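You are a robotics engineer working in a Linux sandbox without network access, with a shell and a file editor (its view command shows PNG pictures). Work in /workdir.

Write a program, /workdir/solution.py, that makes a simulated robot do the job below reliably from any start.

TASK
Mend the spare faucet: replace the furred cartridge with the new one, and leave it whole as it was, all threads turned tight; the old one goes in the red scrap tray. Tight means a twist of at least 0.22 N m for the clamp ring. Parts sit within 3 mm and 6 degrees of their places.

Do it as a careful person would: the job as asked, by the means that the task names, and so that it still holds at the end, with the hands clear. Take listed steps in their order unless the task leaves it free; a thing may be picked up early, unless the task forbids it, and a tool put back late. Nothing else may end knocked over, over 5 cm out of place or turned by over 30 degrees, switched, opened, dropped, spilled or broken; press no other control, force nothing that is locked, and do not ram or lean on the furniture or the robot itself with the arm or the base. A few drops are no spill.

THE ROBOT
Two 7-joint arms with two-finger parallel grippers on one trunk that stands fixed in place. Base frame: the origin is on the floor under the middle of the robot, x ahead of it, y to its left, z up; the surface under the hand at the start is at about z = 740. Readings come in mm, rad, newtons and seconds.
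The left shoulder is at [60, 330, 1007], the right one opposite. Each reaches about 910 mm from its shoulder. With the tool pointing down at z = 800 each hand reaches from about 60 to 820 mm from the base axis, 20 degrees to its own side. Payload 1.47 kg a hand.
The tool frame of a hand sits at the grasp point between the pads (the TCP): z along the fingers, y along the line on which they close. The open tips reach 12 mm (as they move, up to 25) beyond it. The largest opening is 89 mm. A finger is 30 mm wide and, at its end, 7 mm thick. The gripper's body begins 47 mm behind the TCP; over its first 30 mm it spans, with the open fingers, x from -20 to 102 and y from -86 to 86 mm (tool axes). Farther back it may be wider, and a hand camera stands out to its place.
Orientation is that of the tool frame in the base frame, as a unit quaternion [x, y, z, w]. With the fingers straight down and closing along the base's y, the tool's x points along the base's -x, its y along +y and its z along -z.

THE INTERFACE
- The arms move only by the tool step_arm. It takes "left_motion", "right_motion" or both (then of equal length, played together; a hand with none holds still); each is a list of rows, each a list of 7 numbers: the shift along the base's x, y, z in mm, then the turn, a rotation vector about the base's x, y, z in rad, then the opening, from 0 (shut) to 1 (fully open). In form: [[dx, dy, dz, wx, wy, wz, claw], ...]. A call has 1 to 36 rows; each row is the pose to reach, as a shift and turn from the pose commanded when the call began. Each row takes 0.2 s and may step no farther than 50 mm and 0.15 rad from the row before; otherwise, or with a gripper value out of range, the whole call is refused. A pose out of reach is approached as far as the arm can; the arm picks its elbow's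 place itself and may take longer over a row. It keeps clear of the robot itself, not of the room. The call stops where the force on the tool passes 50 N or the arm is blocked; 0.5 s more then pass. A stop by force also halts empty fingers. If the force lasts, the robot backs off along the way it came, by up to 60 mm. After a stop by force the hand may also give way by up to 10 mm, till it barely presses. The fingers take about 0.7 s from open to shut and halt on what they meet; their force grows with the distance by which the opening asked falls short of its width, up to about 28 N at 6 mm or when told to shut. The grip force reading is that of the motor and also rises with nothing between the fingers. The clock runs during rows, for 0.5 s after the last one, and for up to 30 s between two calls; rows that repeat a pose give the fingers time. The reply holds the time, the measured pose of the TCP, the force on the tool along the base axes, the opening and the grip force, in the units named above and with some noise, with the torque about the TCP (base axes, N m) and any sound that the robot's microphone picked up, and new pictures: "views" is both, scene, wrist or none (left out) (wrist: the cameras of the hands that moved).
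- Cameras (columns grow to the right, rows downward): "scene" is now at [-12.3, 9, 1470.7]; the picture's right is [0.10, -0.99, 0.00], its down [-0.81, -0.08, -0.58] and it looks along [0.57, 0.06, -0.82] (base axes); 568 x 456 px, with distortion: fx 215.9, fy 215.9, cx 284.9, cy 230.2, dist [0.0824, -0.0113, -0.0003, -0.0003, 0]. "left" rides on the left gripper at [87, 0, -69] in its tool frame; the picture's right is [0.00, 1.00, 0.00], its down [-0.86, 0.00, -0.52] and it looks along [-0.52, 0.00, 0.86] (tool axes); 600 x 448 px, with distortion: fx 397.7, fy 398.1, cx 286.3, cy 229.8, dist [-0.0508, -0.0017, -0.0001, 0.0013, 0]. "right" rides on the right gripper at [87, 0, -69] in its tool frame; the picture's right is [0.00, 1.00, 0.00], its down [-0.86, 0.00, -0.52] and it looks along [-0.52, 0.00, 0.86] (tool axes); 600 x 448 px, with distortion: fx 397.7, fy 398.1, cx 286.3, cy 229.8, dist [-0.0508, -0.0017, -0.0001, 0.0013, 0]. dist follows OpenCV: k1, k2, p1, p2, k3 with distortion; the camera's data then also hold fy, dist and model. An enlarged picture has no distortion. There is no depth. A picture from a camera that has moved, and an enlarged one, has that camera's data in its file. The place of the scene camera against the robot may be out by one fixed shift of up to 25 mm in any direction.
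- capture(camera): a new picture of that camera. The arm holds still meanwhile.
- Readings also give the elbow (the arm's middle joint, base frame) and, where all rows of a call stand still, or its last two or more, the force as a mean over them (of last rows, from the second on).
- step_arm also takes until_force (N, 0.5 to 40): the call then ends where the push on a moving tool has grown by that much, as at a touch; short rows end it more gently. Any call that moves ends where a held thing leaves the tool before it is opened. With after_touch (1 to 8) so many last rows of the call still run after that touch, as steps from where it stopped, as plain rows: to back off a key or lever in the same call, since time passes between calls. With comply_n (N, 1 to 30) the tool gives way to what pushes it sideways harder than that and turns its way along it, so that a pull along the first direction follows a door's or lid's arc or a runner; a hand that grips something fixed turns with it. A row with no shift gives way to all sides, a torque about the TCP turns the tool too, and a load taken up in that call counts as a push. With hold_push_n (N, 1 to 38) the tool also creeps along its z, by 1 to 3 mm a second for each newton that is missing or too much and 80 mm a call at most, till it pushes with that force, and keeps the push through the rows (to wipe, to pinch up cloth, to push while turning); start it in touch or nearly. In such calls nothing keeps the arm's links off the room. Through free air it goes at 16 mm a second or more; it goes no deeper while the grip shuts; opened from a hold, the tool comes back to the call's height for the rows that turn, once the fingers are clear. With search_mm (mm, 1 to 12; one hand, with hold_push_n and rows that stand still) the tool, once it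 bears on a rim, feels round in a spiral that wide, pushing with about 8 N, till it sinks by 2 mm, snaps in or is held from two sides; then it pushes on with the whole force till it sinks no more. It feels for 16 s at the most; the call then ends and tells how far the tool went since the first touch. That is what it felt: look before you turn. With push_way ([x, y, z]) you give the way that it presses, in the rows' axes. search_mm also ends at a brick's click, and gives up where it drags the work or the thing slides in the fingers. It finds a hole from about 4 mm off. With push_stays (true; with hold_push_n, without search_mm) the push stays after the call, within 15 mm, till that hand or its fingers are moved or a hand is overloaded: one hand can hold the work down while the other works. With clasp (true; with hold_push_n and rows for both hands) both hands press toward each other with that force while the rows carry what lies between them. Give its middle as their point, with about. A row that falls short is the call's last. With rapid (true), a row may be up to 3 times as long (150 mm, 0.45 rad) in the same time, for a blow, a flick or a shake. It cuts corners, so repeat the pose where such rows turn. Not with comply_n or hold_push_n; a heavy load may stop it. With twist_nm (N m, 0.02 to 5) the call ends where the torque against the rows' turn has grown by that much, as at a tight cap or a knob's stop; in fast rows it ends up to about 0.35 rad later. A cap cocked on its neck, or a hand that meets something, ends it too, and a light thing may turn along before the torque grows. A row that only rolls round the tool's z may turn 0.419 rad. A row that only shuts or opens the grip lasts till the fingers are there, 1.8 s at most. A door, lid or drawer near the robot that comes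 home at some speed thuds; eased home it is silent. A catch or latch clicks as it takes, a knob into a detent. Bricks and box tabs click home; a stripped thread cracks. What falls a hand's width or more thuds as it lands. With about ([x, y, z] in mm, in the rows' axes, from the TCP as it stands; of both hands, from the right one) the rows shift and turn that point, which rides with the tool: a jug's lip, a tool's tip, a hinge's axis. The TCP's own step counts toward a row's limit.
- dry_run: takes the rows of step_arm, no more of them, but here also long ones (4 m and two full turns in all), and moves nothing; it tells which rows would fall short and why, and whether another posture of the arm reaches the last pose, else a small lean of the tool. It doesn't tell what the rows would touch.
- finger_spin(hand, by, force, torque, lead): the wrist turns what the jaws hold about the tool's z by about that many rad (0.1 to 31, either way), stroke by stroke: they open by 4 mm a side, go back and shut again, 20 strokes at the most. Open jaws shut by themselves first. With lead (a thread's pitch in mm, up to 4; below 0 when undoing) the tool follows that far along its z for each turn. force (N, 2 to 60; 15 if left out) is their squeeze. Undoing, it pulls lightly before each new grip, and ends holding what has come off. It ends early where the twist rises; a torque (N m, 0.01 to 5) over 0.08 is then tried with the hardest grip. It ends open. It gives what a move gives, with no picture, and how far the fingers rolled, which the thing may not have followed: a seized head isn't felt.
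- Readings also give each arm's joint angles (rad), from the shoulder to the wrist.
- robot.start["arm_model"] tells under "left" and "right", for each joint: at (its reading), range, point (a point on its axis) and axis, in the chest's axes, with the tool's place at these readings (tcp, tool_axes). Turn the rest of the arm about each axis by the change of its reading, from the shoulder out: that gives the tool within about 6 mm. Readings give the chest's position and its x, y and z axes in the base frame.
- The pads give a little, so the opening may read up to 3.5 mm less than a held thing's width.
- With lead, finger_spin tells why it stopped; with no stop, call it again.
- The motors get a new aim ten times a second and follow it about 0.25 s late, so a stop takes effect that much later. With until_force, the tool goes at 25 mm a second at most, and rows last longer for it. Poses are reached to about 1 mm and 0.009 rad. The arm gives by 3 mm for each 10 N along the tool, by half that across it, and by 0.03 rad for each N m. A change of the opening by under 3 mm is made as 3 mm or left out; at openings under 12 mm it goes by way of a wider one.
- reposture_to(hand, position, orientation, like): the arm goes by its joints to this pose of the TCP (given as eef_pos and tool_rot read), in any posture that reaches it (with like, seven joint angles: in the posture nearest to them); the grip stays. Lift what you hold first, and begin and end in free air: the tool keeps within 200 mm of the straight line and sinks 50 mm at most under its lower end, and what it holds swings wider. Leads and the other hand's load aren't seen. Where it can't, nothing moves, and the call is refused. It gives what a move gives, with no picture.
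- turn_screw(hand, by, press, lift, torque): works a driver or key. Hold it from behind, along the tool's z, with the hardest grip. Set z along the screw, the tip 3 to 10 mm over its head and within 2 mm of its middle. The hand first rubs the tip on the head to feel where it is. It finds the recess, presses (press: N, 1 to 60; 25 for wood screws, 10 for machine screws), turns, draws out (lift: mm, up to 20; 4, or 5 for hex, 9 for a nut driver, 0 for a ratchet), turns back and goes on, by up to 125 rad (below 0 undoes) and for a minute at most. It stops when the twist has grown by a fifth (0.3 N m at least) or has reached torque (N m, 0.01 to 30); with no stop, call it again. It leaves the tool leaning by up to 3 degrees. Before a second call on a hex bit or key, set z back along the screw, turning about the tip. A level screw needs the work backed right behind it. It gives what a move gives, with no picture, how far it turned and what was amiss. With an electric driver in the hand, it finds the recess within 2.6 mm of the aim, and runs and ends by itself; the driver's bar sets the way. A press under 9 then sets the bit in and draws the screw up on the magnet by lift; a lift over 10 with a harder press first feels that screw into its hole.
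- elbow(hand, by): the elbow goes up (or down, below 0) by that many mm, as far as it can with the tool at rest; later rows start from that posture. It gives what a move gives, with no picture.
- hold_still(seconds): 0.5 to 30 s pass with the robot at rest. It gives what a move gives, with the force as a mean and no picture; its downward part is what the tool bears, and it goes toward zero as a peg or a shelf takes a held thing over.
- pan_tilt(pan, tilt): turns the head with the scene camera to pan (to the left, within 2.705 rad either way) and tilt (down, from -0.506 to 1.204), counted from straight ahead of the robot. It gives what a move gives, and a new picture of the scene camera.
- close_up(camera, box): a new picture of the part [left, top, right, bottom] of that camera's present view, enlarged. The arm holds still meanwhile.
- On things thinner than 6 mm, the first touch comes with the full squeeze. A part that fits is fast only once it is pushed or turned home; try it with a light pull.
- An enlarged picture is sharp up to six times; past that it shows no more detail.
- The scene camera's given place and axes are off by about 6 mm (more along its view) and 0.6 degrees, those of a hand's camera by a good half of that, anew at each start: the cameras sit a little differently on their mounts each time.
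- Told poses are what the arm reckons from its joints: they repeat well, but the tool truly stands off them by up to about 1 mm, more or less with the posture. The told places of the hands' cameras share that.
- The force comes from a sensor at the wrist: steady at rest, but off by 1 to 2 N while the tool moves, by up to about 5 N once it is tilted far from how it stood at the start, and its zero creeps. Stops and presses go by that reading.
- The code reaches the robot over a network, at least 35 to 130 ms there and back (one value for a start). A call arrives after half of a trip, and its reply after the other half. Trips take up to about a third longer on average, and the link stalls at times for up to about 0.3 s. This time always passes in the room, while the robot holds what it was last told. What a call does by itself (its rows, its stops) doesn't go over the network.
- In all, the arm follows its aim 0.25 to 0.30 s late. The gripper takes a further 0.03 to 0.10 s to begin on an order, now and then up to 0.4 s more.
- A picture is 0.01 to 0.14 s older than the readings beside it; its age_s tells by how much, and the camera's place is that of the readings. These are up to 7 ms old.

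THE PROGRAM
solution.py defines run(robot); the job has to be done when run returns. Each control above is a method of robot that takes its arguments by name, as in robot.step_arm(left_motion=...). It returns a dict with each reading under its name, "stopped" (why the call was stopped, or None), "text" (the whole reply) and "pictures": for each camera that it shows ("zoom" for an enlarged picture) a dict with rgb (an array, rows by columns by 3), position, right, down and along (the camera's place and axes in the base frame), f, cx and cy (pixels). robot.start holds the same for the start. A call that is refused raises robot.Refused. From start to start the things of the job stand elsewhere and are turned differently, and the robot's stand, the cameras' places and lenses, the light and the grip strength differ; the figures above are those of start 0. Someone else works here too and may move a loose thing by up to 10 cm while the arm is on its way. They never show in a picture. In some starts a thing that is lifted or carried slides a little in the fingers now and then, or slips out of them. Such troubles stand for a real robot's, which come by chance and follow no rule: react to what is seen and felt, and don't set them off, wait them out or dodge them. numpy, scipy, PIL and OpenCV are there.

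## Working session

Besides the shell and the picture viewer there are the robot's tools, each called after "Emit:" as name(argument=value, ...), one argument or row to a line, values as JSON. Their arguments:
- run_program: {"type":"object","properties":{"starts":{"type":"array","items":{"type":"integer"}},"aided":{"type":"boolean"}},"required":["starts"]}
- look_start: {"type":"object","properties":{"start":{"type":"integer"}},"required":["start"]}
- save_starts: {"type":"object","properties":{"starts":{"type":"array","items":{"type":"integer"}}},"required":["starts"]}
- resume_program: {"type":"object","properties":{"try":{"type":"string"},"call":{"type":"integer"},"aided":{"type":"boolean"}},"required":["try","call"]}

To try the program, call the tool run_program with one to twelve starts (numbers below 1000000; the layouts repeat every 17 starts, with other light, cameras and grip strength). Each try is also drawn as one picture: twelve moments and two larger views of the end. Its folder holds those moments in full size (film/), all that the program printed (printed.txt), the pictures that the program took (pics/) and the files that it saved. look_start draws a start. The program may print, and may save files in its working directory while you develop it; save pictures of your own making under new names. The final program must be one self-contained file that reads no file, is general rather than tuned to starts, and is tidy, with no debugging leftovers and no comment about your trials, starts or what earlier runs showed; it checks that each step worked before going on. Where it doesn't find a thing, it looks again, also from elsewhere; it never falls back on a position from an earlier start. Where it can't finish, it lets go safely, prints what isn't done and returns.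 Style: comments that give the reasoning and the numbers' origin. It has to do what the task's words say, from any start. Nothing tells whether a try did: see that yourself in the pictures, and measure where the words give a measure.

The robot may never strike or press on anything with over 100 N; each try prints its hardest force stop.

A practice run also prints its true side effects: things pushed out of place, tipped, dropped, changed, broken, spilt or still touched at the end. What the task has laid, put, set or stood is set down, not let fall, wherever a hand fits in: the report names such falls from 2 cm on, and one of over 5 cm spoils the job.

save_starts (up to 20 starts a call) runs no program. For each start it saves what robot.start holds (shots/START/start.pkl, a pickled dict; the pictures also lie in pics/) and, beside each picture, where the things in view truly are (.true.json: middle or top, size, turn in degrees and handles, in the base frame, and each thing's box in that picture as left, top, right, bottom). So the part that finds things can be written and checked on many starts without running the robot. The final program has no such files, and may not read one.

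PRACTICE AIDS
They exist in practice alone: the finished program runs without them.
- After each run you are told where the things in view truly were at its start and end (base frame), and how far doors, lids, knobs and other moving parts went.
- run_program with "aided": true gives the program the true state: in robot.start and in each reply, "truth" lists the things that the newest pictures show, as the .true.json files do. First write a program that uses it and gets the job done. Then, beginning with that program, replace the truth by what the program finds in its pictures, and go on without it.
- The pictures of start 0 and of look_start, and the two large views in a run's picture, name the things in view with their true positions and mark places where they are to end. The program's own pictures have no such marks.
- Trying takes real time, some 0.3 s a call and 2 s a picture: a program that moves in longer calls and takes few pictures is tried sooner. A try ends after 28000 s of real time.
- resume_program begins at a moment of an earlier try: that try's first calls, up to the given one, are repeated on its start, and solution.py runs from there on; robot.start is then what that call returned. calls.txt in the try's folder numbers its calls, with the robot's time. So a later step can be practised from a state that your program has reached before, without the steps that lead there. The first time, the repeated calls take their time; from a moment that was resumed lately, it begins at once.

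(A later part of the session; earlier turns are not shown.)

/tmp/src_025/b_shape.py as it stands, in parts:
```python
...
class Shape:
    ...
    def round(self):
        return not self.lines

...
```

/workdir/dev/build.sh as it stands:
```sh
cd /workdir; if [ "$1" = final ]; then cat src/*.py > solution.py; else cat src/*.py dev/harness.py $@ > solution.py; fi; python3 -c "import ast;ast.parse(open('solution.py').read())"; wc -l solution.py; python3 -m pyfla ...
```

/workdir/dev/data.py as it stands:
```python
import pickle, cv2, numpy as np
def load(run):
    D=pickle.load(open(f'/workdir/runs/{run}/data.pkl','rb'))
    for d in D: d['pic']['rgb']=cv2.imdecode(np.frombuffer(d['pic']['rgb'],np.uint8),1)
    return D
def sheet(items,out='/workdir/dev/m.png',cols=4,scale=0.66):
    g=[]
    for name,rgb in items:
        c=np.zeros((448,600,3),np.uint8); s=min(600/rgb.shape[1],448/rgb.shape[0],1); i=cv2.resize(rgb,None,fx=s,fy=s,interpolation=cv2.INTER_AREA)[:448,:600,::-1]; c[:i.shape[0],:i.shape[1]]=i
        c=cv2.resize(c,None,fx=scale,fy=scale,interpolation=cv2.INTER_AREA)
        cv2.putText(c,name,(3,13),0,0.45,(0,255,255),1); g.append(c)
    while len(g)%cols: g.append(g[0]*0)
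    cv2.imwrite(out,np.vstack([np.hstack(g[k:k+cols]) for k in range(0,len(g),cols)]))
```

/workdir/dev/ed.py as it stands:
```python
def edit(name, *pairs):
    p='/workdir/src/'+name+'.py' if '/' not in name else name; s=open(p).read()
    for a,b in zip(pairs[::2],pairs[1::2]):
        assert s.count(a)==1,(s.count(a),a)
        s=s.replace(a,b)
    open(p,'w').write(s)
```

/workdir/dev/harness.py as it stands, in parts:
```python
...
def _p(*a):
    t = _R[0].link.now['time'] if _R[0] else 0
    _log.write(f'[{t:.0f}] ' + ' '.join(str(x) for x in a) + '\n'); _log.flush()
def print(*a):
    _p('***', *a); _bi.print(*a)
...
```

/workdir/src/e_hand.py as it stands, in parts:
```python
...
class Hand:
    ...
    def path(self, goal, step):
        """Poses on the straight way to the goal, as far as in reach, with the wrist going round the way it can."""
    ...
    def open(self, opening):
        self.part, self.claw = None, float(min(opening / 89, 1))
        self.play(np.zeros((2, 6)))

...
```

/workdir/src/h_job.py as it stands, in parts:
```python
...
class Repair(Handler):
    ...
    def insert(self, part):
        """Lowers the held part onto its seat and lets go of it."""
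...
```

```bash
cd /workdir; cat > /tmp/e2.py <<'E'
import sys; sys.path.insert(0,'dev')
from ed import edit
edit('d_view', "k1, k2, p1, p2, k3 = self.dist\n", "k1, k2, p1, p2, k3 = self.dist.astype(xy.dtype)\n")
E
python3 /tmp/e2.py; ls dev shots | head -80; cat dev/vt.py | head -40; grep -l "poses_of" dev/*.py
```

```text
dev:
bias.py
build.sh
c1.py
corr.pkl
data.py
e1.py
e10.py
e11.py
e12.py
e13.py
e2.py
e3.py
e4.py
e5.py
e6.py
e7.py
e8.py
e9.py
ed.py
h1.py
h2.py
harness.py
inj.py
last.sh
lib0.py
m.png
m2.png
mont.py
o.txt
ov.py
ov0.png
ov12.png
ov6.png
p4
t1.py
t10.py
t11.py
t12.py
t13.py
t14.py
t15.py
t16.py
t17.py
t18.py
t19.py
t2.py
t20.py
t21.py
t22.py
t23.py
t3.py
t4.py
t5.py
t6.py
t7.py
t8.py
t9.py
top.py
top_all.png
vt.py
x1.py

shots:
0
1
10
11
12
13
14
15
16
2
3
4
5
6
7
8
import sys; sys.path.insert(0,'/workdir/dev')
from data import *
import glob
for f in sorted(glob.glob('/workdir/src/*.py')): exec(compile(open(f).read(),f,'exec'))
np.set_printoptions(precision=2,suppress=True,linewidth=170)
def overlay(view,shape,pose,up=1,im=None):
    if im is None:
        im=cv2.resize(view.rgb,None,fx=up,fy=up,interpolation=cv2.INTER_CUBIC).copy()
        im=(255*(im/255.)**0.75).astype(np.uint8)
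    pts,px,n=view.trace(shape,pose,2.0); k=view.shows(pose(pts)); pts,px,n=pts[k],px[k],n[k]
    if len(pts):
        off,w=view.match(px,n,max(0.5*view.scale(pose.p),1.5))
        for q,o,ww in zip(px,off,w):
            good=ww>0.4 and abs(o)<max(0.35*view.scale(pose.p),0.8)
            cv2.circle(im,tuple(np.round(((q+0.5)*up-0.5)*8).astype(int)),10,(0,255,0) if good else (255,0,0),-1,cv2.LINE_AA,3)
    return im
def tpose(t,k=0):
    a=t['yaw']*DEG; c=np.array(t['centre'],float)
    return Pose([*(c[:2]-k*level(a)[:2]),t['foot_top_z'][0]],turn(a*Z))
def mkview(d,corr=Pose()):
    v=View(d['pic'],corr); v.hide(Pose(d['p'],d['R'])(finger_cloud(round(d['w'])))); return v
RUNS=['017_start1','017_start13','017_start15']+[f'018_start{k}' for k in (0,2,5,6,8,9,10,13)]+['020_start10']
def dv(d):
    v=View(d['pic'],Pose(*d['corr'])); v.depth=d['depth'].astype(np.float32); return v
any_way = (ON_FOOT, ON_TOP, ON_SIDE)
_c = dict(shape=CARTRIDGE, rests=(ON_FOOT, ON_SIDE), width=25, tips=38, handle=(0, 0, 17), seat=66)
PARTS={p.name:p for p in [Part("furred cartridge", hue=BRASS, **_c),Part("new cartridge", hue=BLUE, **_c),
 Part("clamp ring", RING, BRASS, any_way, width=47, handle=(0, 0, 8), seat=90, proud=4, pitch=1.5),
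 Part("dome cover", DOME, None, any_way, width=54, handle=(0, 0, 10), seat=88, proud=1.5, press=31),
 Part("lever", LEVER, None, LEVER_RESTS, width=38, handle=(56, 0, 21), seat=124, proud=1, press=0)]}
def faucet_of(d):
    f=Faucet('faucet',BODY); f.build([PARTS[n] for n in d['parts']]); f.pose=d['faucet'] and Pose(*d['faucet']); return f
dev/t10.py
```

```bash
cd /workdir; cat dev/t10.py; cat dev/data.py; ls shots/0 shots/0/pics; python3 -c "
import pickle; s=pickle.load(open('shots/0/start.pkl','rb')); print(s.keys()); print(s['pictures']['scene'].keys())"
```

```text
exec(open('/workdir/dev/vt.py').read())
import json,os,time
g=[]; pics=[]
for run in RUNS[:-1]:
    d=[d for d in load(run) if d['tag']=='scene'][0]; pics.append((run,d['pic'],d['truth']))
for run,pic,T in pics[:16]:
    b=Bench(lambda *a,**k:{'pictures':{'scene':pic}}); t0=time.time(); b.look(); t1=time.time()
    f=Faucet('f',BODY); f.build([Part('',s,seat=h) for s,h in ((CARTRIDGE,66),(RING,90),(DOME,88),(LEVER,124))])
    hs=[b.hints(f),b.hints(Thing('',TRAY,RED)),b.hints(Thing('',CARTRIDGE,BLUE))]; t2=time.time()
    f.pose=tpose(T['spare faucet'],35); b.look(f)
    L=b.poses_of(LEAFLET,spread(-45*DEG,45*DEG,2*DEG)); t3=time.time()
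    im=b.rgb.copy(); im[b.free]=im[b.free]*0.7+(0,60,0); im[~b.table]//=3; im[cells_of(L[0](LEAFLET.cloud[::5]))]=(255,0,0)
    print(run,b.shift,[(len(h),(h[0][:2]-np.array(T[n].get('centre',T[n].get('top'))[:2])).round() if h and n in T else None) for h,n in zip(hs,('dome cover','scrap tray','new cartridge'))], [round(-l.inverse(f.pose.p)[0]) for l in L],np.diff([t0,t1,t2,t3]))
    for n,t in T.items():
        c=cells_of(np.array(t.get('centre',t.get('top')),float)); cv2.circle(im,(int(c[1]),int(c[0])),4,(255,255,0),-1)
    im=cv2.resize(im[::-1,::-1,::-1],None,fx=.5,fy=.5,interpolation=cv2.INTER_AREA)
    cv2.putText(im,run,(4,14),0,0.5,(0,255,255)); g.append(im)
while len(g)%4: g.append(g[0]*0)
cv2.imwrite('dev/m.png',np.vstack([np.hstack(g[k:k+4]) for k in range(0,len(g),4)]))
import pickle, cv2, numpy as np
def load(run):
    D=pickle.load(open(f'/workdir/runs/{run}/data.pkl','rb'))
    for d in D: d['pic']['rgb']=cv2.imdecode(np.frombuffer(d['pic']['rgb'],np.uint8),1)
    return D
def sheet(items,out='/workdir/dev/m.png',cols=4,scale=0.66):
    g=[]
    for name,rgb in items:
        c=np.zeros((448,600,3),np.uint8); s=min(600/rgb.shape[1],448/rgb.shape[0],1); i=cv2.resize(rgb,None,fx=s,fy=s,interpolation=cv2.INTER_AREA)[:448,:600,::-1]; c[:i.shape[0],:i.shape[1]]=i
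        c=cv2.resize(c,None,fx=scale,fy=scale,interpolation=cv2.INTER_AREA)
        cv2.putText(c,name,(3,13),0,0.45,(0,255,255),1); g.append(c)
    while len(g)%cols: g.append(g[0]*0)
    cv2.imwrite(out,np.vstack([np.hstack(g[k:k+cols]) for k in range(0,len(g),cols)]))
shots/0:
pics
start.pkl

shots/0/pics:
000_left.json
000_left.png
000_left.true.json
000_right.json
000_right.png
000_right.true.json
000_scene.json
000_scene.png
000_scene.true.json
dict_keys(['stopped', 'text', 'time', 'left_eef_pos', 'left_tool_rot', 'left_ft_force', 'left_torque', 'left_gripper_width', 'left_grip_force', 'left_joint angles', 'left_elbow', 'right_eef_pos', 'right_tool_rot', 'right_ft_force', 'right_torque', 'right_gripper_width', 'right_grip_force', 'right_joint angles', 'right_elbow', 'chest position', 'chest axes', 'head pan, tilt', 'pictures', 'arm_model'])
dict_keys(['position', 'right', 'down', 'along', 'f', 'cx', 'cy', 'fy', 'dist', 'model', 'age_s', 'rgb'])
```

```bash
cd /workdir; python3 dev/t10.py 2>&1 | cut -c1-260
```

```text
017_start1 [ 0. -3.  0.] [(4, array([ 3., -3.])), (1, array([12.,  5.])), (1, array([ 23., -11.]))] [255, 199, 228, 270] [0.09 4.32 2.82]
017_start13 [-21.   9.   0.] [(4, array([-23.,  10.])), (1, array([ 1., 14.])), (1, array([5., 1.]))] [182, 188, 177, 152] [0.08 3.21 2.23]
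017_start15 [-6.  6.  0.] [(4, array([-3.,  4.])), (1, array([8., 7.])), (1, array([15., -2.]))] [130, 132, 201, 147] [0.08 4.62 3.24]
018_start0 [-3.  6.  0.] [(4, array([-3.,  4.])), (4, array([9., 6.])), (1, array([13., -1.]))] [174, 199, 150, 126] [0.08 4.12 3.37]
018_start2 [-15. -18.   0.] [(4, array([-17., -21.])), (1, array([  1., -16.])), (1, array([  5., -26.]))] [209, 207, 225, 172] [0.09 3.72 2.49]
018_start5 [-21.   9.   0.] [(4, array([-20.,  11.])), (1, array([-2., 17.])), (1, array([-4.,  1.]))] [185, 160, 201, 196] [0.09 4.41 2.98]
018_start6 [-6.  3.  0.] [(4, array([-10.,   5.])), (2, array([8., 8.])), (1, array([16., -7.]))] [244, 241, 186, 254] [0.08 3.66 2.6 ]
018_start8 [-30.   3.   0.] [(4, array([-33.,   3.])), (1, array([-13.,   3.])), (1, array([-13.,   6.]))] [186, 179, 184, 192] [0.08 4.72 3.27]
018_start9 [0. 0. 0.] [(4, array([ 0., -2.])), (1, array([20.,  1.])), (1, array([26., -8.]))] [212, 183, 233, 152] [0.08 3.55 2.33]
018_start10 [-21.  -6.   0.] [(4, array([-18.,  -8.])), (1, array([-2., -3.])), (1, array([  0., -17.]))] [195, 196, 324, 184] [0.08 4.29 2.79]
018_start13 [-21.   9.   0.] [(4, array([-23.,  10.])), (1, array([ 1., 14.])), (1, array([5., 1.]))] [182, 188, 177, 152] [0.08 3.33 2.34]
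```

View /workdir/dev/m.png

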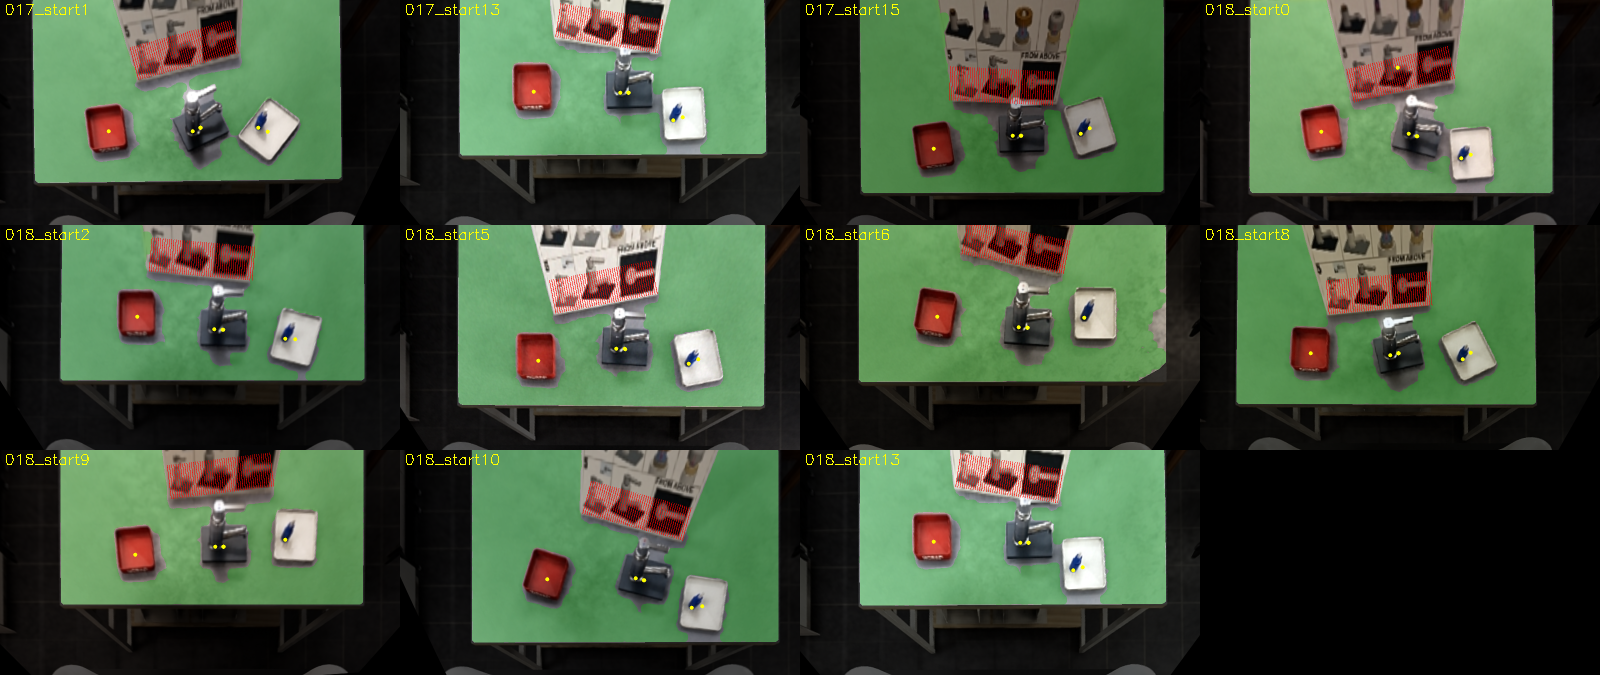

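```bash
cd /workdir; cat > /tmp/e2.py <<'E'
import sys; sys.path.insert(0,'dev')
from ed import edit
edit('h_job', '''            except Setback as setback:
''', '''            except (Setback, ValueError, cv2.error) as setback:  # a useless picture may leave nothing to compute with
''')
E
python3 /tmp/e2.py; bash dev/build.sh final
```

```text
1442 solution.py
```

Emit:
run_program(
  starts=[20,21,22],
)

```text
start 20: the program ran to its end; ended at 572 s after 325 calls; force stops 0; side effects: none; picture: runs/027_start20/film.png
truly, at the start (base frame, mm): spare faucet middle [584.0, -50.0, 790.0], turned -81.0 degrees; new cartridge middle [574.0, -243.0, 783.0], turned -76.0 degrees; dome cover middle [578.0, -15.0, 844.0], turned -81.0 degrees; faucet lever middle [583.0, -48.0, 878.0], turned -81.0 degrees; scrap tray top [573.0, 314.0, 744.0], turned -83.0 degrees; red scrap tray middle [573.0, 314.0, 755.0], turned -83.0 degrees
truly, at the end (base frame, mm): spare faucet middle [584.0, -50.0, 790.0], turned -81.0 degrees; new cartridge middle [579.0, -15.0, 845.0], turned -76.0 degrees; dome cover middle [578.0, -15.0, 844.0], turned -82.0 degrees; faucet lever middle [584.0, -48.0, 878.0], turned -81.0 degrees; furred cartridge middle [573.0, 315.0, 783.0], turned -79.0 degrees; scrap tray top [573.0, 314.0, 744.0], turned -83.0 degrees; red scrap tray middle [573.0, 314.0, 755.0], turned -83.0 degrees

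start 21: the program ran to its end; ended at 596 s after 333 calls; force stops 0; side effects: none; picture: runs/027_start21/film.png
truly, at the start (base frame, mm): spare faucet middle [609.0, -63.0, 790.0], turned -83.0 degrees; new cartridge middle [542.0, -270.0, 783.0], turned -98.0 degrees; dome cover middle [604.0, -28.0, 844.0], turned -83.0 degrees; faucet lever middle [608.0, -61.0, 878.0], turned -83.0 degrees; scrap tray top [583.0, 308.0, 744.0], turned -89.0 degrees; white parts tray middle [546.0, -311.0, 747.0], turned -98.0 degrees; red scrap tray middle [583.0, 308.0, 755.0], turned -89.0 degrees
truly, at the end (base frame, mm): spare faucet middle [609.0, -63.0, 790.0], turned -83.0 degrees; dome cover middle [604.0, -28.0, 844.0], turned -82.0 degrees; faucet lever middle [609.0, -61.0, 878.0], turned -82.0 degrees; furred cartridge middle [582.0, 308.0, 783.0], turned -82.0 degrees; scrap tray top [583.0, 308.0, 744.0], turned -89.0 degrees; white parts tray middle [546.0, -311.0, 747.0], turned -98.0 degrees

start 22: the program ran to its end; ended at 641 s after 365 calls; force stops 0; side effects: none; picture: runs/027_start22/film.png
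truly, at the start (base frame, mm): spare faucet middle [552.0, -102.0, 790.0], turned -93.0 degrees; new cartridge middle [493.0, -356.0, 783.0], turned -78.0 degrees; dome cover middle [554.0, -67.0, 844.0], turned -93.0 degrees; faucet lever middle [553.0, -100.0, 878.0], turned -93.0 degrees; scrap tray top [506.0, 246.0, 744.0], turned -89.0 degrees; red scrap tray middle [506.0, 246.0, 755.0], turned -89.0 degrees
truly, at the end (base frame, mm): spare faucet middle [552.0, -102.0, 790.0], turned -92.0 degrees; dome cover middle [553.0, -67.0, 844.0], turned -92.0 degrees; faucet lever middle [551.0, -100.0, 878.0], turned -93.0 degrees; furred cartridge middle [505.0, 247.0, 783.0], turned -91.0 degrees; scrap tray top [506.0, 246.0, 744.0], turned -89.0 degrees; white parts tray middle [511.0, -394.0, 747.0], turned -78.0 degrees; red scrap tray middle [506.0, 246.0, 755.0], turned -89.0 degrees
Setback: the clamp ring slipped out of the fingers
```

View /workdir/runs/027_start22/film.png

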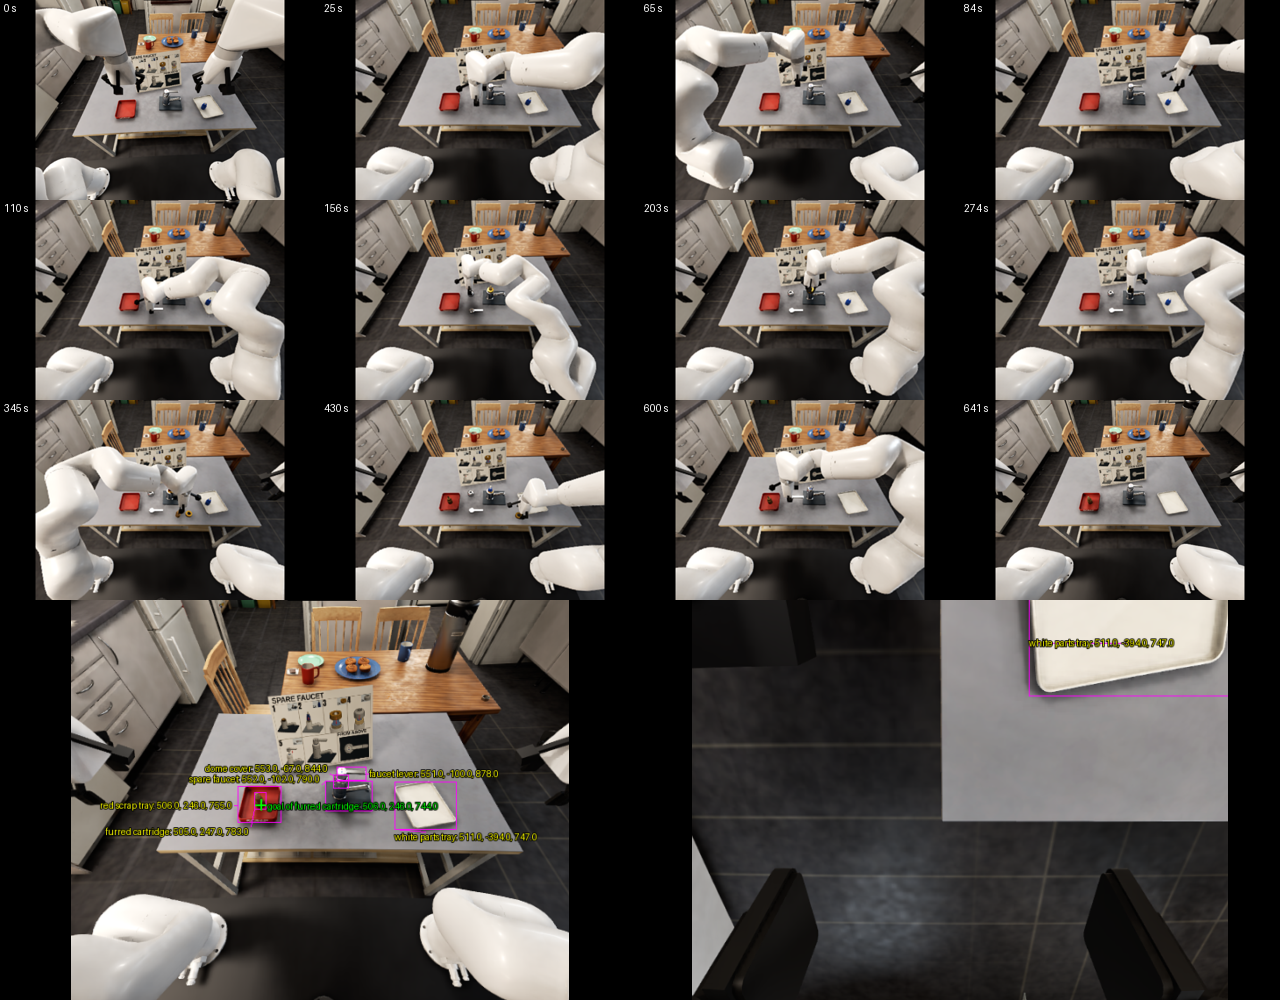

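```bash
cd /workdir; cp solution.py dev/solution_027.txt; cat dev/x1.py; ls runs/027_start22 runs/027_start22/film; tail -40 runs/027_start22/calls.txt | cut -c1-200
```

```text
def experiment(robot):
    j = Repair(robot); np.set_printoptions(precision=2, suppress=True, linewidth=200)
    def show(h, tag): _p(tag, h.side, h.pose.p.round(), np.array(h.reading('joint angles')), h.reading('elbow'))
    for h in j.hands: show(h, 'start'); h.move(h.home); show(h, 'home')
    def tour(h):
        s = -h.sign
        for p in ((600, -30, 1000), (560, 140, 960), (450, 200, 1000), (400, 0, 1000), (500, -300, 1000), (350, -200, 1000), (600, -30, 1000), (560, 140, 960)):
            try: h.move(Pose((p[0], s * p[1], p[2]), facing(h.usual)))
            except Setback as e: _p(e)
            show(h, 'tour')
        h.move(h.home); show(h, 'home')
    for h in (j.right, j.left):
        tour(h)
        q = np.array(h.reading('joint angles'))
        if q[1] < 0:
            q[0] = wrap(q[0] + np.pi); q[1] = -q[1]; q[2] = wrap(q[2] + np.pi)
            try:
                r = j.link('reposture_to', hand=h.side, position=h.reading('eef_pos'), orientation=h.reading('tool_rot'), like=[float(a) for a in q])
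                show(h, 'flipped'); _p(r['text'][-300:])
            except Setback as e: _p(e)
        tour(h); tour(h)
runs/027_start22:
calls.txt
film
film.png
pics
printed.txt
solution.py

runs/027_start22/film:
00_0s.png
01_25s.png
02_65s.png
03_84s.png
04_110s.png
05_156s.png
06_203s.png
07_274s.png
08_345s.png
09_430s.png
10_600s.png
11_641s.png
326 578.3 s step_arm
327 579.1 s step_arm
328 579.2 s close_up
329 580.2 s step_arm
330 581.8 s step_arm
331 583.5 s step_arm
332 583.6 s close_up
333 585.0 s step_arm
334 586.4 s step_arm
335 590.9 s step_arm
336 592.5 s step_arm
337 594.3 s step_arm
338 595.6 s step_arm
339 596.4 s step_arm
340 599.5 s step_arm
341 602.1 s step_arm
342 602.2 s close_up
343 603.7 s step_arm
344 603.8 s close_up
345 605.8 s step_arm
346 610.4 s step_arm
347 611.9 s step_arm
348 613.3 s step_arm
349 614.8 s step_arm
350 616.7 s step_arm
351 619.3 s step_arm
352 622.5 s step_arm
353 624.0 s step_arm
354 624.8 s step_arm
355 626.5 s step_arm
356 627.5 s step_arm
357 627.6 s close_up
358 631.6 s step_arm
359 634.1 s step_arm
360 635.5 s step_arm
361 635.6 s close_up
362 636.6 s step_arm
363 636.7 s close_up
364 638.0 s step_arm
365 641.2 s step_arm
```

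```bash
cd /workdir; sed -n 262,312p runs/027_start22/calls.txt | tr '\n' ';'; echo; sed -n 225,275p runs/027_start20/calls.txt | tr '\n' ';'
```

```text
262 450.1 s step_arm;263 458.2 s step_arm;264 459.4 s step_arm;265 460.7 s step_arm;266 462.3 s step_arm;267 463.1 s step_arm;268 464.8 s step_arm;269 470.0 s step_arm;270 471.3 s step_arm;271 474.1 s step_arm;272 475.0 s step_arm;273 476.4 s step_arm;274 481.8 s step_arm;275 483.8 s step_arm;276 486.9 s step_arm;277 487.7 s step_arm;278 489.5 s step_arm;279 494.8 s step_arm;280 496.9 s step_arm;281 499.9 s step_arm;282 500.7 s step_arm;283 502.4 s step_arm;284 507.6 s step_arm;285 509.7 s step_arm;286 512.7 s step_arm;287 513.6 s step_arm;288 515.0 s step_arm;289 517.5 s step_arm;290 518.3 s step_arm;291 519.2 s step_arm;292 520.0 s step_arm;293 521.2 s step_arm;294 522.3 s step_arm;295 523.1 s step_arm;296 524.6 s step_arm;297 525.9 s step_arm;298 526.0 s close_up;299 527.1 s step_arm;300 528.8 s step_arm;301 530.4 s step_arm;302 530.5 s close_up;303 532.3 s step_arm;304 534.4 s step_arm;305 539.0 s step_arm;306 540.6 s step_arm;307 542.5 s step_arm;308 543.9 s step_arm;309 544.8 s step_arm;310 547.9 s step_arm;311 550.3 s step_arm;312 550.4 s close_up;
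225 383.8 s step_arm;226 391.7 s step_arm;227 393.1 s step_arm;228 394.4 s step_arm;229 395.8 s step_arm;230 396.7 s step_arm;231 398.1 s step_arm;232 403.4 s step_arm;233 405.0 s step_arm;234 407.9 s step_arm;235 408.7 s step_arm;236 410.1 s step_arm;237 415.4 s step_arm;238 417.1 s step_arm;239 419.9 s step_arm;240 420.8 s step_arm;241 422.2 s step_arm;242 427.4 s step_arm;243 428.7 s step_arm;244 431.9 s step_arm;245 432.8 s step_arm;246 434.2 s step_arm;247 439.4 s step_arm;248 440.7 s step_arm;249 443.5 s step_arm;250 444.4 s step_arm;251 445.8 s step_arm;252 448.1 s step_arm;253 448.9 s step_arm;254 449.8 s step_arm;255 451.0 s step_arm;256 452.2 s step_arm;257 453.1 s step_arm;258 454.3 s step_arm;259 456.3 s step_arm;260 456.4 s close_up;261 458.3 s step_arm;262 459.7 s step_arm;263 461.4 s step_arm;264 461.5 s close_up;265 463.2 s step_arm;266 465.2 s step_arm;267 469.5 s step_arm;268 471.1 s step_arm;269 473.0 s step_arm;270 473.8 s step_arm;271 477.5 s step_arm;272 479.9 s step_arm;273 480.1 s close_up;274 481.4 s step_arm;275 481.5 s close_up;
```

```bash
cd /workdir; cat > dev/x2.py <<'E'


def experiment(robot):
    np.set_printoptions(precision=3, suppress=True, linewidth=200)
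    def go(rows):
        return robot.step_arm(right_motion=rows)
    s = robot.start
    _bi.print('start', s['right_eef_pos'], s['right_gripper_width'], s['right_torque'])
    r = go([[0, 0, 0, 0, 0, 0, 0.0]] * 4)
    _bi.print('gripped', r['right_gripper_width'], r['right_torque'])
    out = []
    for k in range(40):
        r = go([[0, 0, 0, 0, 0, 0.01, 0.0]] * 3)
        out.append(r['right_torque'][2])
    _bi.print('undo', out)
E
bash dev/build.sh dev/x2.py
```

```text
1539 solution.py
```

Emit:
resume_program(
  try="027_start22",
  call=294,
)

```text
start 22: the program ran to its end; ended at 574 s after 41 calls; force stops 0; side effects: cartridge new is still touched; picture: runs/028_start22/film.png
truly, at the start (base frame, mm): spare faucet middle [552.0, -102.0, 790.0], turned -93.0 degrees; new cartridge middle [493.0, -356.0, 783.0], turned -78.0 degrees; dome cover middle [554.0, -67.0, 844.0], turned -93.0 degrees; faucet lever middle [553.0, -100.0, 878.0], turned -93.0 degrees; scrap tray top [506.0, 246.0, 744.0], turned -89.0 degrees; red scrap tray middle [506.0, 246.0, 755.0], turned -89.0 degrees
truly, at the end (base frame, mm): spare faucet middle [552.0, -102.0, 790.0], turned -92.0 degrees; new cartridge middle [553.0, -67.0, 845.0], turned -76.0 degrees; clamp ring middle [553.0, -67.0, 838.0], turned 116.0 degrees; dome cover middle [590.0, 89.0, 755.0], turned -92.0 degrees; faucet lever middle [421.0, 39.0, 754.0], turned -89.0 degrees; furred cartridge middle [505.0, 247.0, 783.0], turned -91.0 degrees; scrap tray top [506.0, 246.0, 744.0], turned -89.0 degrees; faucet leaflet middle [817.0, -5.0, 873.0], turned -78.0 degrees; red scrap tray middle [506.0, 246.0, 755.0], turned -89.0 degrees; white parts tray middle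 [511.0, -394.0, 747.0], turned -78.0 degrees
start [552.7, -67.1, 901.9] 64.4 [-0.02, -0.06, -0.01]
gripped 11.6 [-0.01, -0.07, 0.02]
undo [-0.12, -0.14, -0.16, -0.13, -0.13, -0.15, -0.13, -0.13, -0.18, -0.14, -0.15, -0.14, -0.14, -0.12, -0.14, -0.13, -0.13, -0.14, -0.16, -0.02, -0.11, -0.13, -0.1, -0.11, -0.11, -0.12, -0.11, -0.1, -0.1, -0.08, -0.05, -0.09, -0.1, -0.09, -0.1, -0.1, -0.1, -0.1, -0.12, -0.1]
```

Emit:
resume_program(
  try="027_start22",
  call=293,
)

```text
start 22: the program ran to its end; ended at 573 s after 41 calls; force stops 0; side effects: spare ring is still touched; picture: runs/029_start22/film.png
truly, at the start (base frame, mm): spare faucet middle [552.0, -102.0, 790.0], turned -93.0 degrees; new cartridge middle [493.0, -356.0, 783.0], turned -78.0 degrees; dome cover middle [554.0, -67.0, 844.0], turned -93.0 degrees; faucet lever middle [553.0, -100.0, 878.0], turned -93.0 degrees; scrap tray top [506.0, 246.0, 744.0], turned -89.0 degrees; red scrap tray middle [506.0, 246.0, 755.0], turned -89.0 degrees
truly, at the end (base frame, mm): spare faucet middle [552.0, -102.0, 790.0], turned -92.0 degrees; new cartridge middle [553.0, -67.0, 845.0], turned -78.0 degrees; clamp ring middle [553.0, -67.0, 838.0], turned 137.0 degrees; dome cover middle [590.0, 89.0, 755.0], turned -92.0 degrees; faucet lever middle [421.0, 39.0, 754.0], turned -89.0 degrees; furred cartridge middle [505.0, 247.0, 783.0], turned -91.0 degrees; scrap tray top [506.0, 246.0, 744.0], turned -89.0 degrees; faucet leaflet middle [817.0, -5.0, 873.0], turned -78.0 degrees; red scrap tray middle [506.0, 246.0, 755.0], turned -89.0 degrees; white parts tray middle [511.0, -394.0, 747.0], turned -78.0 degrees
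start [553.1, -67.1, 855.5] 64.4 [0.01, -0.04, -0.01]
gripped 46.0 [-0.34, -0.53, -0.01]
undo [0.05, -0.05, -0.43, -0.29, -0.34, 0.06, -0.04, -0.26, -0.06, -0.13, -0.16, -0.16, -0.18, 0.05, -0.26, -0.22, 0.2, 0.08, -0.21, -0.18, -0.16, -0.1, -0.08, 0.12, -0.12, 0.01, 0.09, -0.09, -0.02, 0.08, -0.08, -0.04, 0.06, -0.06, 0.05, 0.03, -0.04, 0.03, 0.02, -0.02]
```

```bash
cd /workdir; ls runs | head -40; ls runs/001*/pics | head -30
```

```text
001_start0
003_start0
004_start0
005_start0
006_start0
007_start0
008_start0
009_start0
010_start0
011_start0
012_start0
013_start0
014_start3
015_start3
016_start3
017_start1
017_start13
017_start15
018_start0
018_start10
018_start13
018_start2
018_start5
018_start6
018_start8
018_start9
019_start6
020_start10
021_start4
022_start4
023_start11
023_start12
023_start14
023_start16
023_start4
023_start7
024_start11
024_start13
024_start14
024_start9
000_left.json
000_left.png
000_right.json
000_right.png
000_scene.json
000_scene.png
001_zoom.json
001_zoom.png
002_zoom.json
002_zoom.png
003_zoom.json
003_zoom.png
004_zoom.json
004_zoom.png
005_zoom.json
005_zoom.png
006_zoom.json
006_zoom.png
007_zoom.json
007_zoom.png
008_zoom.json
008_zoom.png
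```

```bash
cd /workdir; cat > dev/x2.py <<'E'


def experiment(robot):
    np.set_printoptions(precision=3, suppress=True, linewidth=200)
    def go(rows):
        return robot.step_arm(right_motion=rows)
    r = go([[0, 0, 0, 0, 0, 0, 0.0]] * 4)
    _bi.print('gripped', r['right_gripper_width'], r['right_torque'], r['right_ft_force'])
    for d in [0.02] * 12 + [-0.02] * 22:
        r = go([[0, 0, 0, 0, 0, d, 0.0]])
        out = [r['right_torque'][2]] + [robot.hold_still(seconds=0.5)['right_torque'][2] for _ in range(6)]
        _p(d, r['right_joint angles'][6], out, round(np.mean(out), 2), r['right_ft_force'])
    _p(robot.hold_still(seconds=2)['text'])
E
bash dev/build.sh dev/x2.py
```

```text
1537 solution.py
```

Emit:
resume_program(
  try="027_start22",
  call=293,
)

```text
start 22: the program ran to its end; ended at 778 s after 240 calls; force stops 0; side effects: spare ring is still touched; picture: runs/030_start22/film.png
truly, at the start (base frame, mm): spare faucet middle [552.0, -102.0, 790.0], turned -93.0 degrees; new cartridge middle [493.0, -356.0, 783.0], turned -78.0 degrees; dome cover middle [554.0, -67.0, 844.0], turned -93.0 degrees; faucet lever middle [553.0, -100.0, 878.0], turned -93.0 degrees; scrap tray top [506.0, 246.0, 744.0], turned -89.0 degrees; red scrap tray middle [506.0, 246.0, 755.0], turned -89.0 degrees
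truly, at the end (base frame, mm): spare faucet middle [552.0, -102.0, 790.0], turned -92.0 degrees; new cartridge middle [553.0, -67.0, 845.0], turned -78.0 degrees; clamp ring middle [553.0, -67.0, 838.0], turned 110.0 degrees; dome cover middle [590.0, 89.0, 755.0], turned -92.0 degrees; faucet lever middle [421.0, 39.0, 754.0], turned -89.0 degrees; furred cartridge middle [505.0, 247.0, 783.0], turned -91.0 degrees; scrap tray top [506.0, 246.0, 744.0], turned -89.0 degrees; faucet leaflet middle [817.0, -5.0, 873.0], turned -78.0 degrees; red scrap tray middle [506.0, 246.0, 755.0], turned -89.0 degrees; white parts tray middle [511.0, -394.0, 747.0], turned -78.0 degrees
gripped 46.0 [-0.34, -0.53, -0.01] [-0.7, 0.5, 0.6]
```

```bash
cd /workdir; cat runs/030_start22/log.txt
```

```text
[0] 0.02 -0.656 [-0.25, -0.35, -0.31, -0.26, -0.29, -0.08, 0.33] -0.17 [-0.9, -0.4, 1.1]
[0] 0.02 -0.672 [-0.54, -0.08, -0.01, -0.41, 0.02, 0.03, 0.03] -0.14 [-0.5, 0.4, 0.8]
[0] 0.02 -0.689 [-0.19, -0.14, 0.06, 0.2, -0.01, 0.19, -0.15] -0.01 [-2.4, -0.1, 1.0]
[0] 0.02 -0.712 [-0.39, -0.05, -0.12, -0.34, 0.06, -0.12, -0.31] -0.18 [-1.8, 0.4, 0.7]
[0] 0.02 -0.73 [-0.06, -0.03, -0.13, -0.23, 0.23, 0.04, -0.28] -0.07 [-2.1, 0.0, 0.6]
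[0] 0.02 -0.749 [-0.35, -0.24, -0.3, -0.28, -0.06, 0.11, 0.19] -0.13 [0.3, 1.4, 0.5]
[0] 0.02 -0.768 [-0.16, 0.21, 0.14, -0.08, -0.21, -0.16, -0.21] -0.07 [-1.0, -2.4, 1.9]
[0] 0.02 -0.787 [-0.19, 0.07, -0.21, 0.23, 0.12, -0.22, 0.09] -0.02 [0.7, -2.4, 0.7]
[0] 0.02 -0.81 [-0.2, -0.19, -0.18, 0.21, -0.12, 0.13, -0.07] -0.06 [1.6, -1.3, 0.4]
[0] 0.02 -0.829 [-0.17, -0.17, -0.16, 0.07, 0.1, 0.12, 0.12] -0.01 [2.9, 1.2, 0.5]
[0] 0.02 -0.85 [-0.15, -0.14, -0.1, -0.12, -0.07, 0.11, 0.12] -0.05 [1.0, 0.8, 0.5]
[0] 0.02 -0.866 [-0.11, -0.06, -0.02, 0.0, -0.12, -0.1, -0.07] -0.07 [0.8, -0.2, 0.5]
[0] -0.02 -0.853 [0.16, 0.15, 0.15, 0.15, -0.05, 0.01, 0.0] 0.08 [-1.6, -0.7, 0.1]
[0] -0.02 -0.838 [0.01, 0.12, 0.07, -0.09, -0.16, 0.17, 0.03] 0.02 [-0.7, 0.4, 0.5]
[0] -0.02 -0.819 [0.07, -0.08, -0.18, 0.08, 0.18, -0.12, 0.2] 0.02 [3.2, 0.9, 0.6]
[0] -0.02 -0.801 [-0.14, -0.06, 0.08, 0.17, -0.08, -0.06, 0.08] -0.0 [1.0, 0.5, 0.4]
[0] -0.02 -0.782 [0.23, -0.07, -0.04, 0.23, 0.1, 0.26, 0.02] 0.1 [-1.5, 0.5, 0.5]
[0] -0.02 -0.764 [-0.13, -0.21, -0.02, 0.21, 0.29, 0.19, -0.03] 0.04 [1.8, 1.1, 0.4]
[0] -0.02 -0.749 [0.28, -0.07, -0.18, 0.27, 0.33, -0.26, -0.3] 0.01 [-0.9, -0.8, 1.1]
[0] -0.02 -0.726 [0.38, 0.15, 0.32, 0.22, 0.21, 0.22, 0.24] 0.25 [-1.8, -1.6, 0.6]
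[0] -0.02 -0.717 [0.21, -0.15, -0.25, 0.2, -0.07, -0.05, 0.28] 0.02 [0.3, 0.2, 0.6]
[0] -0.02 -0.7 [0.36, -0.1, -0.08, 0.33, 0.13, -0.01, -0.19] 0.06 [0.6, -0.9, 1.3]
[0] -0.02 -0.672 [0.23, 0.33, -0.05, 0.46, 0.26, 0.1, 0.37] 0.24 [-0.1, -3.1, 0.7]
[0] -0.02 -0.656 [0.33, 0.5, 0.08, 0.2, 0.43, -0.03, -0.09] 0.2 [0.5, -2.8, 0.5]
[0] -0.02 -0.642 [0.55, 0.61, -0.02, 0.18, 0.48, 0.08, 0.3] 0.31 [-1.4, -3.2, 0.6]
[0] -0.02 -0.625 [0.75, 0.58, 0.04, 0.0, -0.01, -0.11, 0.2] 0.21 [-0.6, -4.5, 0.7]
[0] -0.02 -0.606 [0.8, 0.42, 0.5, 0.51, 0.5, 0.5, 0.25] 0.5 [0.0, -4.2, 0.6]
[0] -0.02 -0.583 [0.63, 0.46, 0.4, 0.33, 0.53, 0.45, 0.11] 0.42 [-0.3, -3.7, 0.6]
[0] -0.02 -0.569 [0.68, 0.32, 0.15, 0.11, 0.07, 0.12, 0.1] 0.22 [0.3, -2.0, 0.6]
[0] -0.02 -0.55 [0.64, 0.39, 0.42, 0.41, 0.2, 0.14, 0.11] 0.33 [0.1, 2.4, 0.7]
[0] -0.02 -0.538 [0.66, 0.32, 0.17, 0.13, 0.09, 0.49, 0.06] 0.27 [-0.6, 2.9, 0.7]
[0] -0.02 -0.51 [0.33, 0.54, 0.43, 0.16, 0.27, 0.05, 0.0] 0.25 [0.1, 0.5, 0.8]
[0] -0.02 -0.496 [0.71, 0.24, 0.35, 0.47, 0.06, -0.01, -0.02] 0.26 [-0.1, 0.2, 0.8]
[0] -0.02 -0.476 [0.55, 0.11, 0.13, 0.4, 0.1, 0.24, -0.03] 0.21 [0.3, 0.0, 0.7]
[0] time: 778.1
left_eef_pos: [330.1, 480.1, 1081.8]
left_tool_rot: [-0.707, 0.708, 0.0, 0.0]
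left_ft_force: [-0.1, -0.7, 0.1]
left_mean force: [0.03, -0.66, 0.01]
left_torque: [0.1, 0.0, 0.01]
left_gripper_width: 88.8
left_grip_force: 0.1
left_joint angles: [0.197, -0.677, -0.482, 2.22, -0.293, 1.541, -1.752]
left_elbow: [-80.0, 383.0, 1264.1]
right_eef_pos: [552.9, -66.8, 855.6]
right_tool_rot: [0.874, 0.486, 0.002, -0.001]
right_ft_force: [-0.2, 0.9, 0.8]
right_mean force: [-0.15, 0.56, 0.71]
right_torque: [-0.26, -0.22, -0.03]
right_gripper_width: 46.8
right_grip_force: 28.0
right_joint angles: [0.323, 0.419, 0.188, 1.829, -0.094, 0.899, -0.463]
right_elbow: [214.8, -267.9, 1253.9]
chest position: [0.1, -0.0, 1007.1]
chest axes: [[1.0, 0.0, 0.0], [0.0, 1.0, 0.0], [0.0, 0.0, 1.0]]
head pan, tilt: [-0.002, 0.948]
[0] END cpu 0.90318303
```

```bash
cd /workdir; bash dev/build.sh dev/inj.py; cat dev/last.sh
```

```text
1548 solution.py
d=$(ls -d /workdir/runs/* | tail -1); echo $d; cat $d/log.txt | cut -c1-${1:-300}; ls $d/pics | grep png | tr '\n' ' '; tail -1 $d/calls.txt
```

Emit:
run_program(
  starts=[2,3],
  aided=true,
)

```text
start 2: the program ran to its end; ended at 1457 s after 615 calls; force stops 0; side effects: none; picture: runs/031_start2/film.png
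truly, at the start (base frame, mm): spare faucet middle [630.0, -94.0, 790.0], turned -91.0 degrees; new cartridge middle [593.0, -342.0, 783.0], turned -105.0 degrees; dome cover middle [631.0, -59.0, 844.0], turned -91.0 degrees; faucet lever middle [630.0, -92.0, 878.0], turned -91.0 degrees; scrap tray top [681.0, 249.0, 744.0], turned -90.0 degrees
truly, at the end (base frame, mm): spare faucet middle [630.0, -94.0, 790.0], turned -91.0 degrees; new cartridge middle [593.0, -342.0, 783.0], turned -105.0 degrees; dome cover middle [631.0, -59.0, 844.0], turned -91.0 degrees; faucet lever middle [560.0, 217.0, 755.0], turned 77.0 degrees; furred cartridge middle [631.0, -59.0, 845.0], turned -91.0 degrees; scrap tray top [681.0, 249.0, 744.0], turned -90.0 degrees; white parts tray middle [592.0, -383.0, 747.0], turned -105.0 degrees
Setback: the lever slipped out of the fingers
Setback: INJECTED drop of the lever at [528.7 127.  840.1]
Setback: the lever is nowhere to be seen
Setback: the lever is nowhere to be seen
Setback: the lever slipped out of the fingers
Setback: the lever is nowhere to be seen
Setback: the lever is nowhere to be seen
Not done: take off the lever; take off the dome cover; take off the clamp ring; take off the furred cartridge; put the furred cartridge in the scrap tray; fit the new cartridge; fit the clamp ring; fit the dome cover; fit the lever; see that the furred cartridge is still in the tray; take the hands away

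start 3: the program ran to its end; ended at 604 s after 297 calls; force stops 0; side effects: cartridge old was dropped, not set down; picture: runs/031_start3/film.png
truly, at the start (base frame, mm): spare faucet middle [584.0, -50.0, 790.0], turned -81.0 degrees; new cartridge middle [574.0, -242.0, 783.0], turned -76.0 degrees; dome cover middle [578.0, -15.0, 844.0], turned -81.0 degrees; faucet lever middle [583.0, -48.0, 878.0], turned -81.0 degrees; scrap tray top [573.0, 315.0, 744.0], turned -83.0 degrees; red scrap tray middle [573.0, 315.0, 755.0], turned -83.0 degrees; white parts tray middle [593.0, -279.0, 747.0], turned -76.0 degrees
truly, at the end (base frame, mm): spare faucet middle [582.0, -50.0, 790.0], turned -79.0 degrees; new cartridge middle [574.0, -242.0, 783.0], turned -76.0 degrees; clamp ring middle [441.0, -170.0, 748.0], turned -140.0 degrees; dome cover middle [551.0, 150.0, 755.0], turned 122.0 degrees; faucet lever middle [452.0, 112.0, 754.0], turned -110.0 degrees; furred cartridge middle [469.0, 57.0, 758.0], turned -39.0 degrees; scrap tray top [573.0, 315.0, 744.0], turned -83.0 degrees; red scrap tray middle [573.0, 315.0, 755.0], turned -83.0 degrees
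Setback: INJECTED drop of the dome cover at [565.9  46.8 928.9]
Setback: INJECTED drop of the clamp ring at [578.3 -13.3 908.3]
Setback: INJECTED drop of the clamp ring at [579.2 -14.  929.5]
Setback: INJECTED drop of the furred cartridge at [576.1 -14.7 914.6]
Setback: INJECTED drop of the furred cartridge at [521.4  72.5 923.2]
Setback: there is no room for the fingers at the furred cartridge
Setback: there is no room for the fingers at the furred cartridge
Setback: there is no room for the fingers at the furred cartridge
Setback: there is no room for the fingers at the furred cartridge
Setback: there is no room for the fingers at the furred cartridge
Not done: take off the furred cartridge; put the furred cartridge in the scrap tray; fit the new cartridge; fit the clamp ring; fit the dome cover; fit the lever; see that the furred cartridge is still in the tray; take the hands away
```

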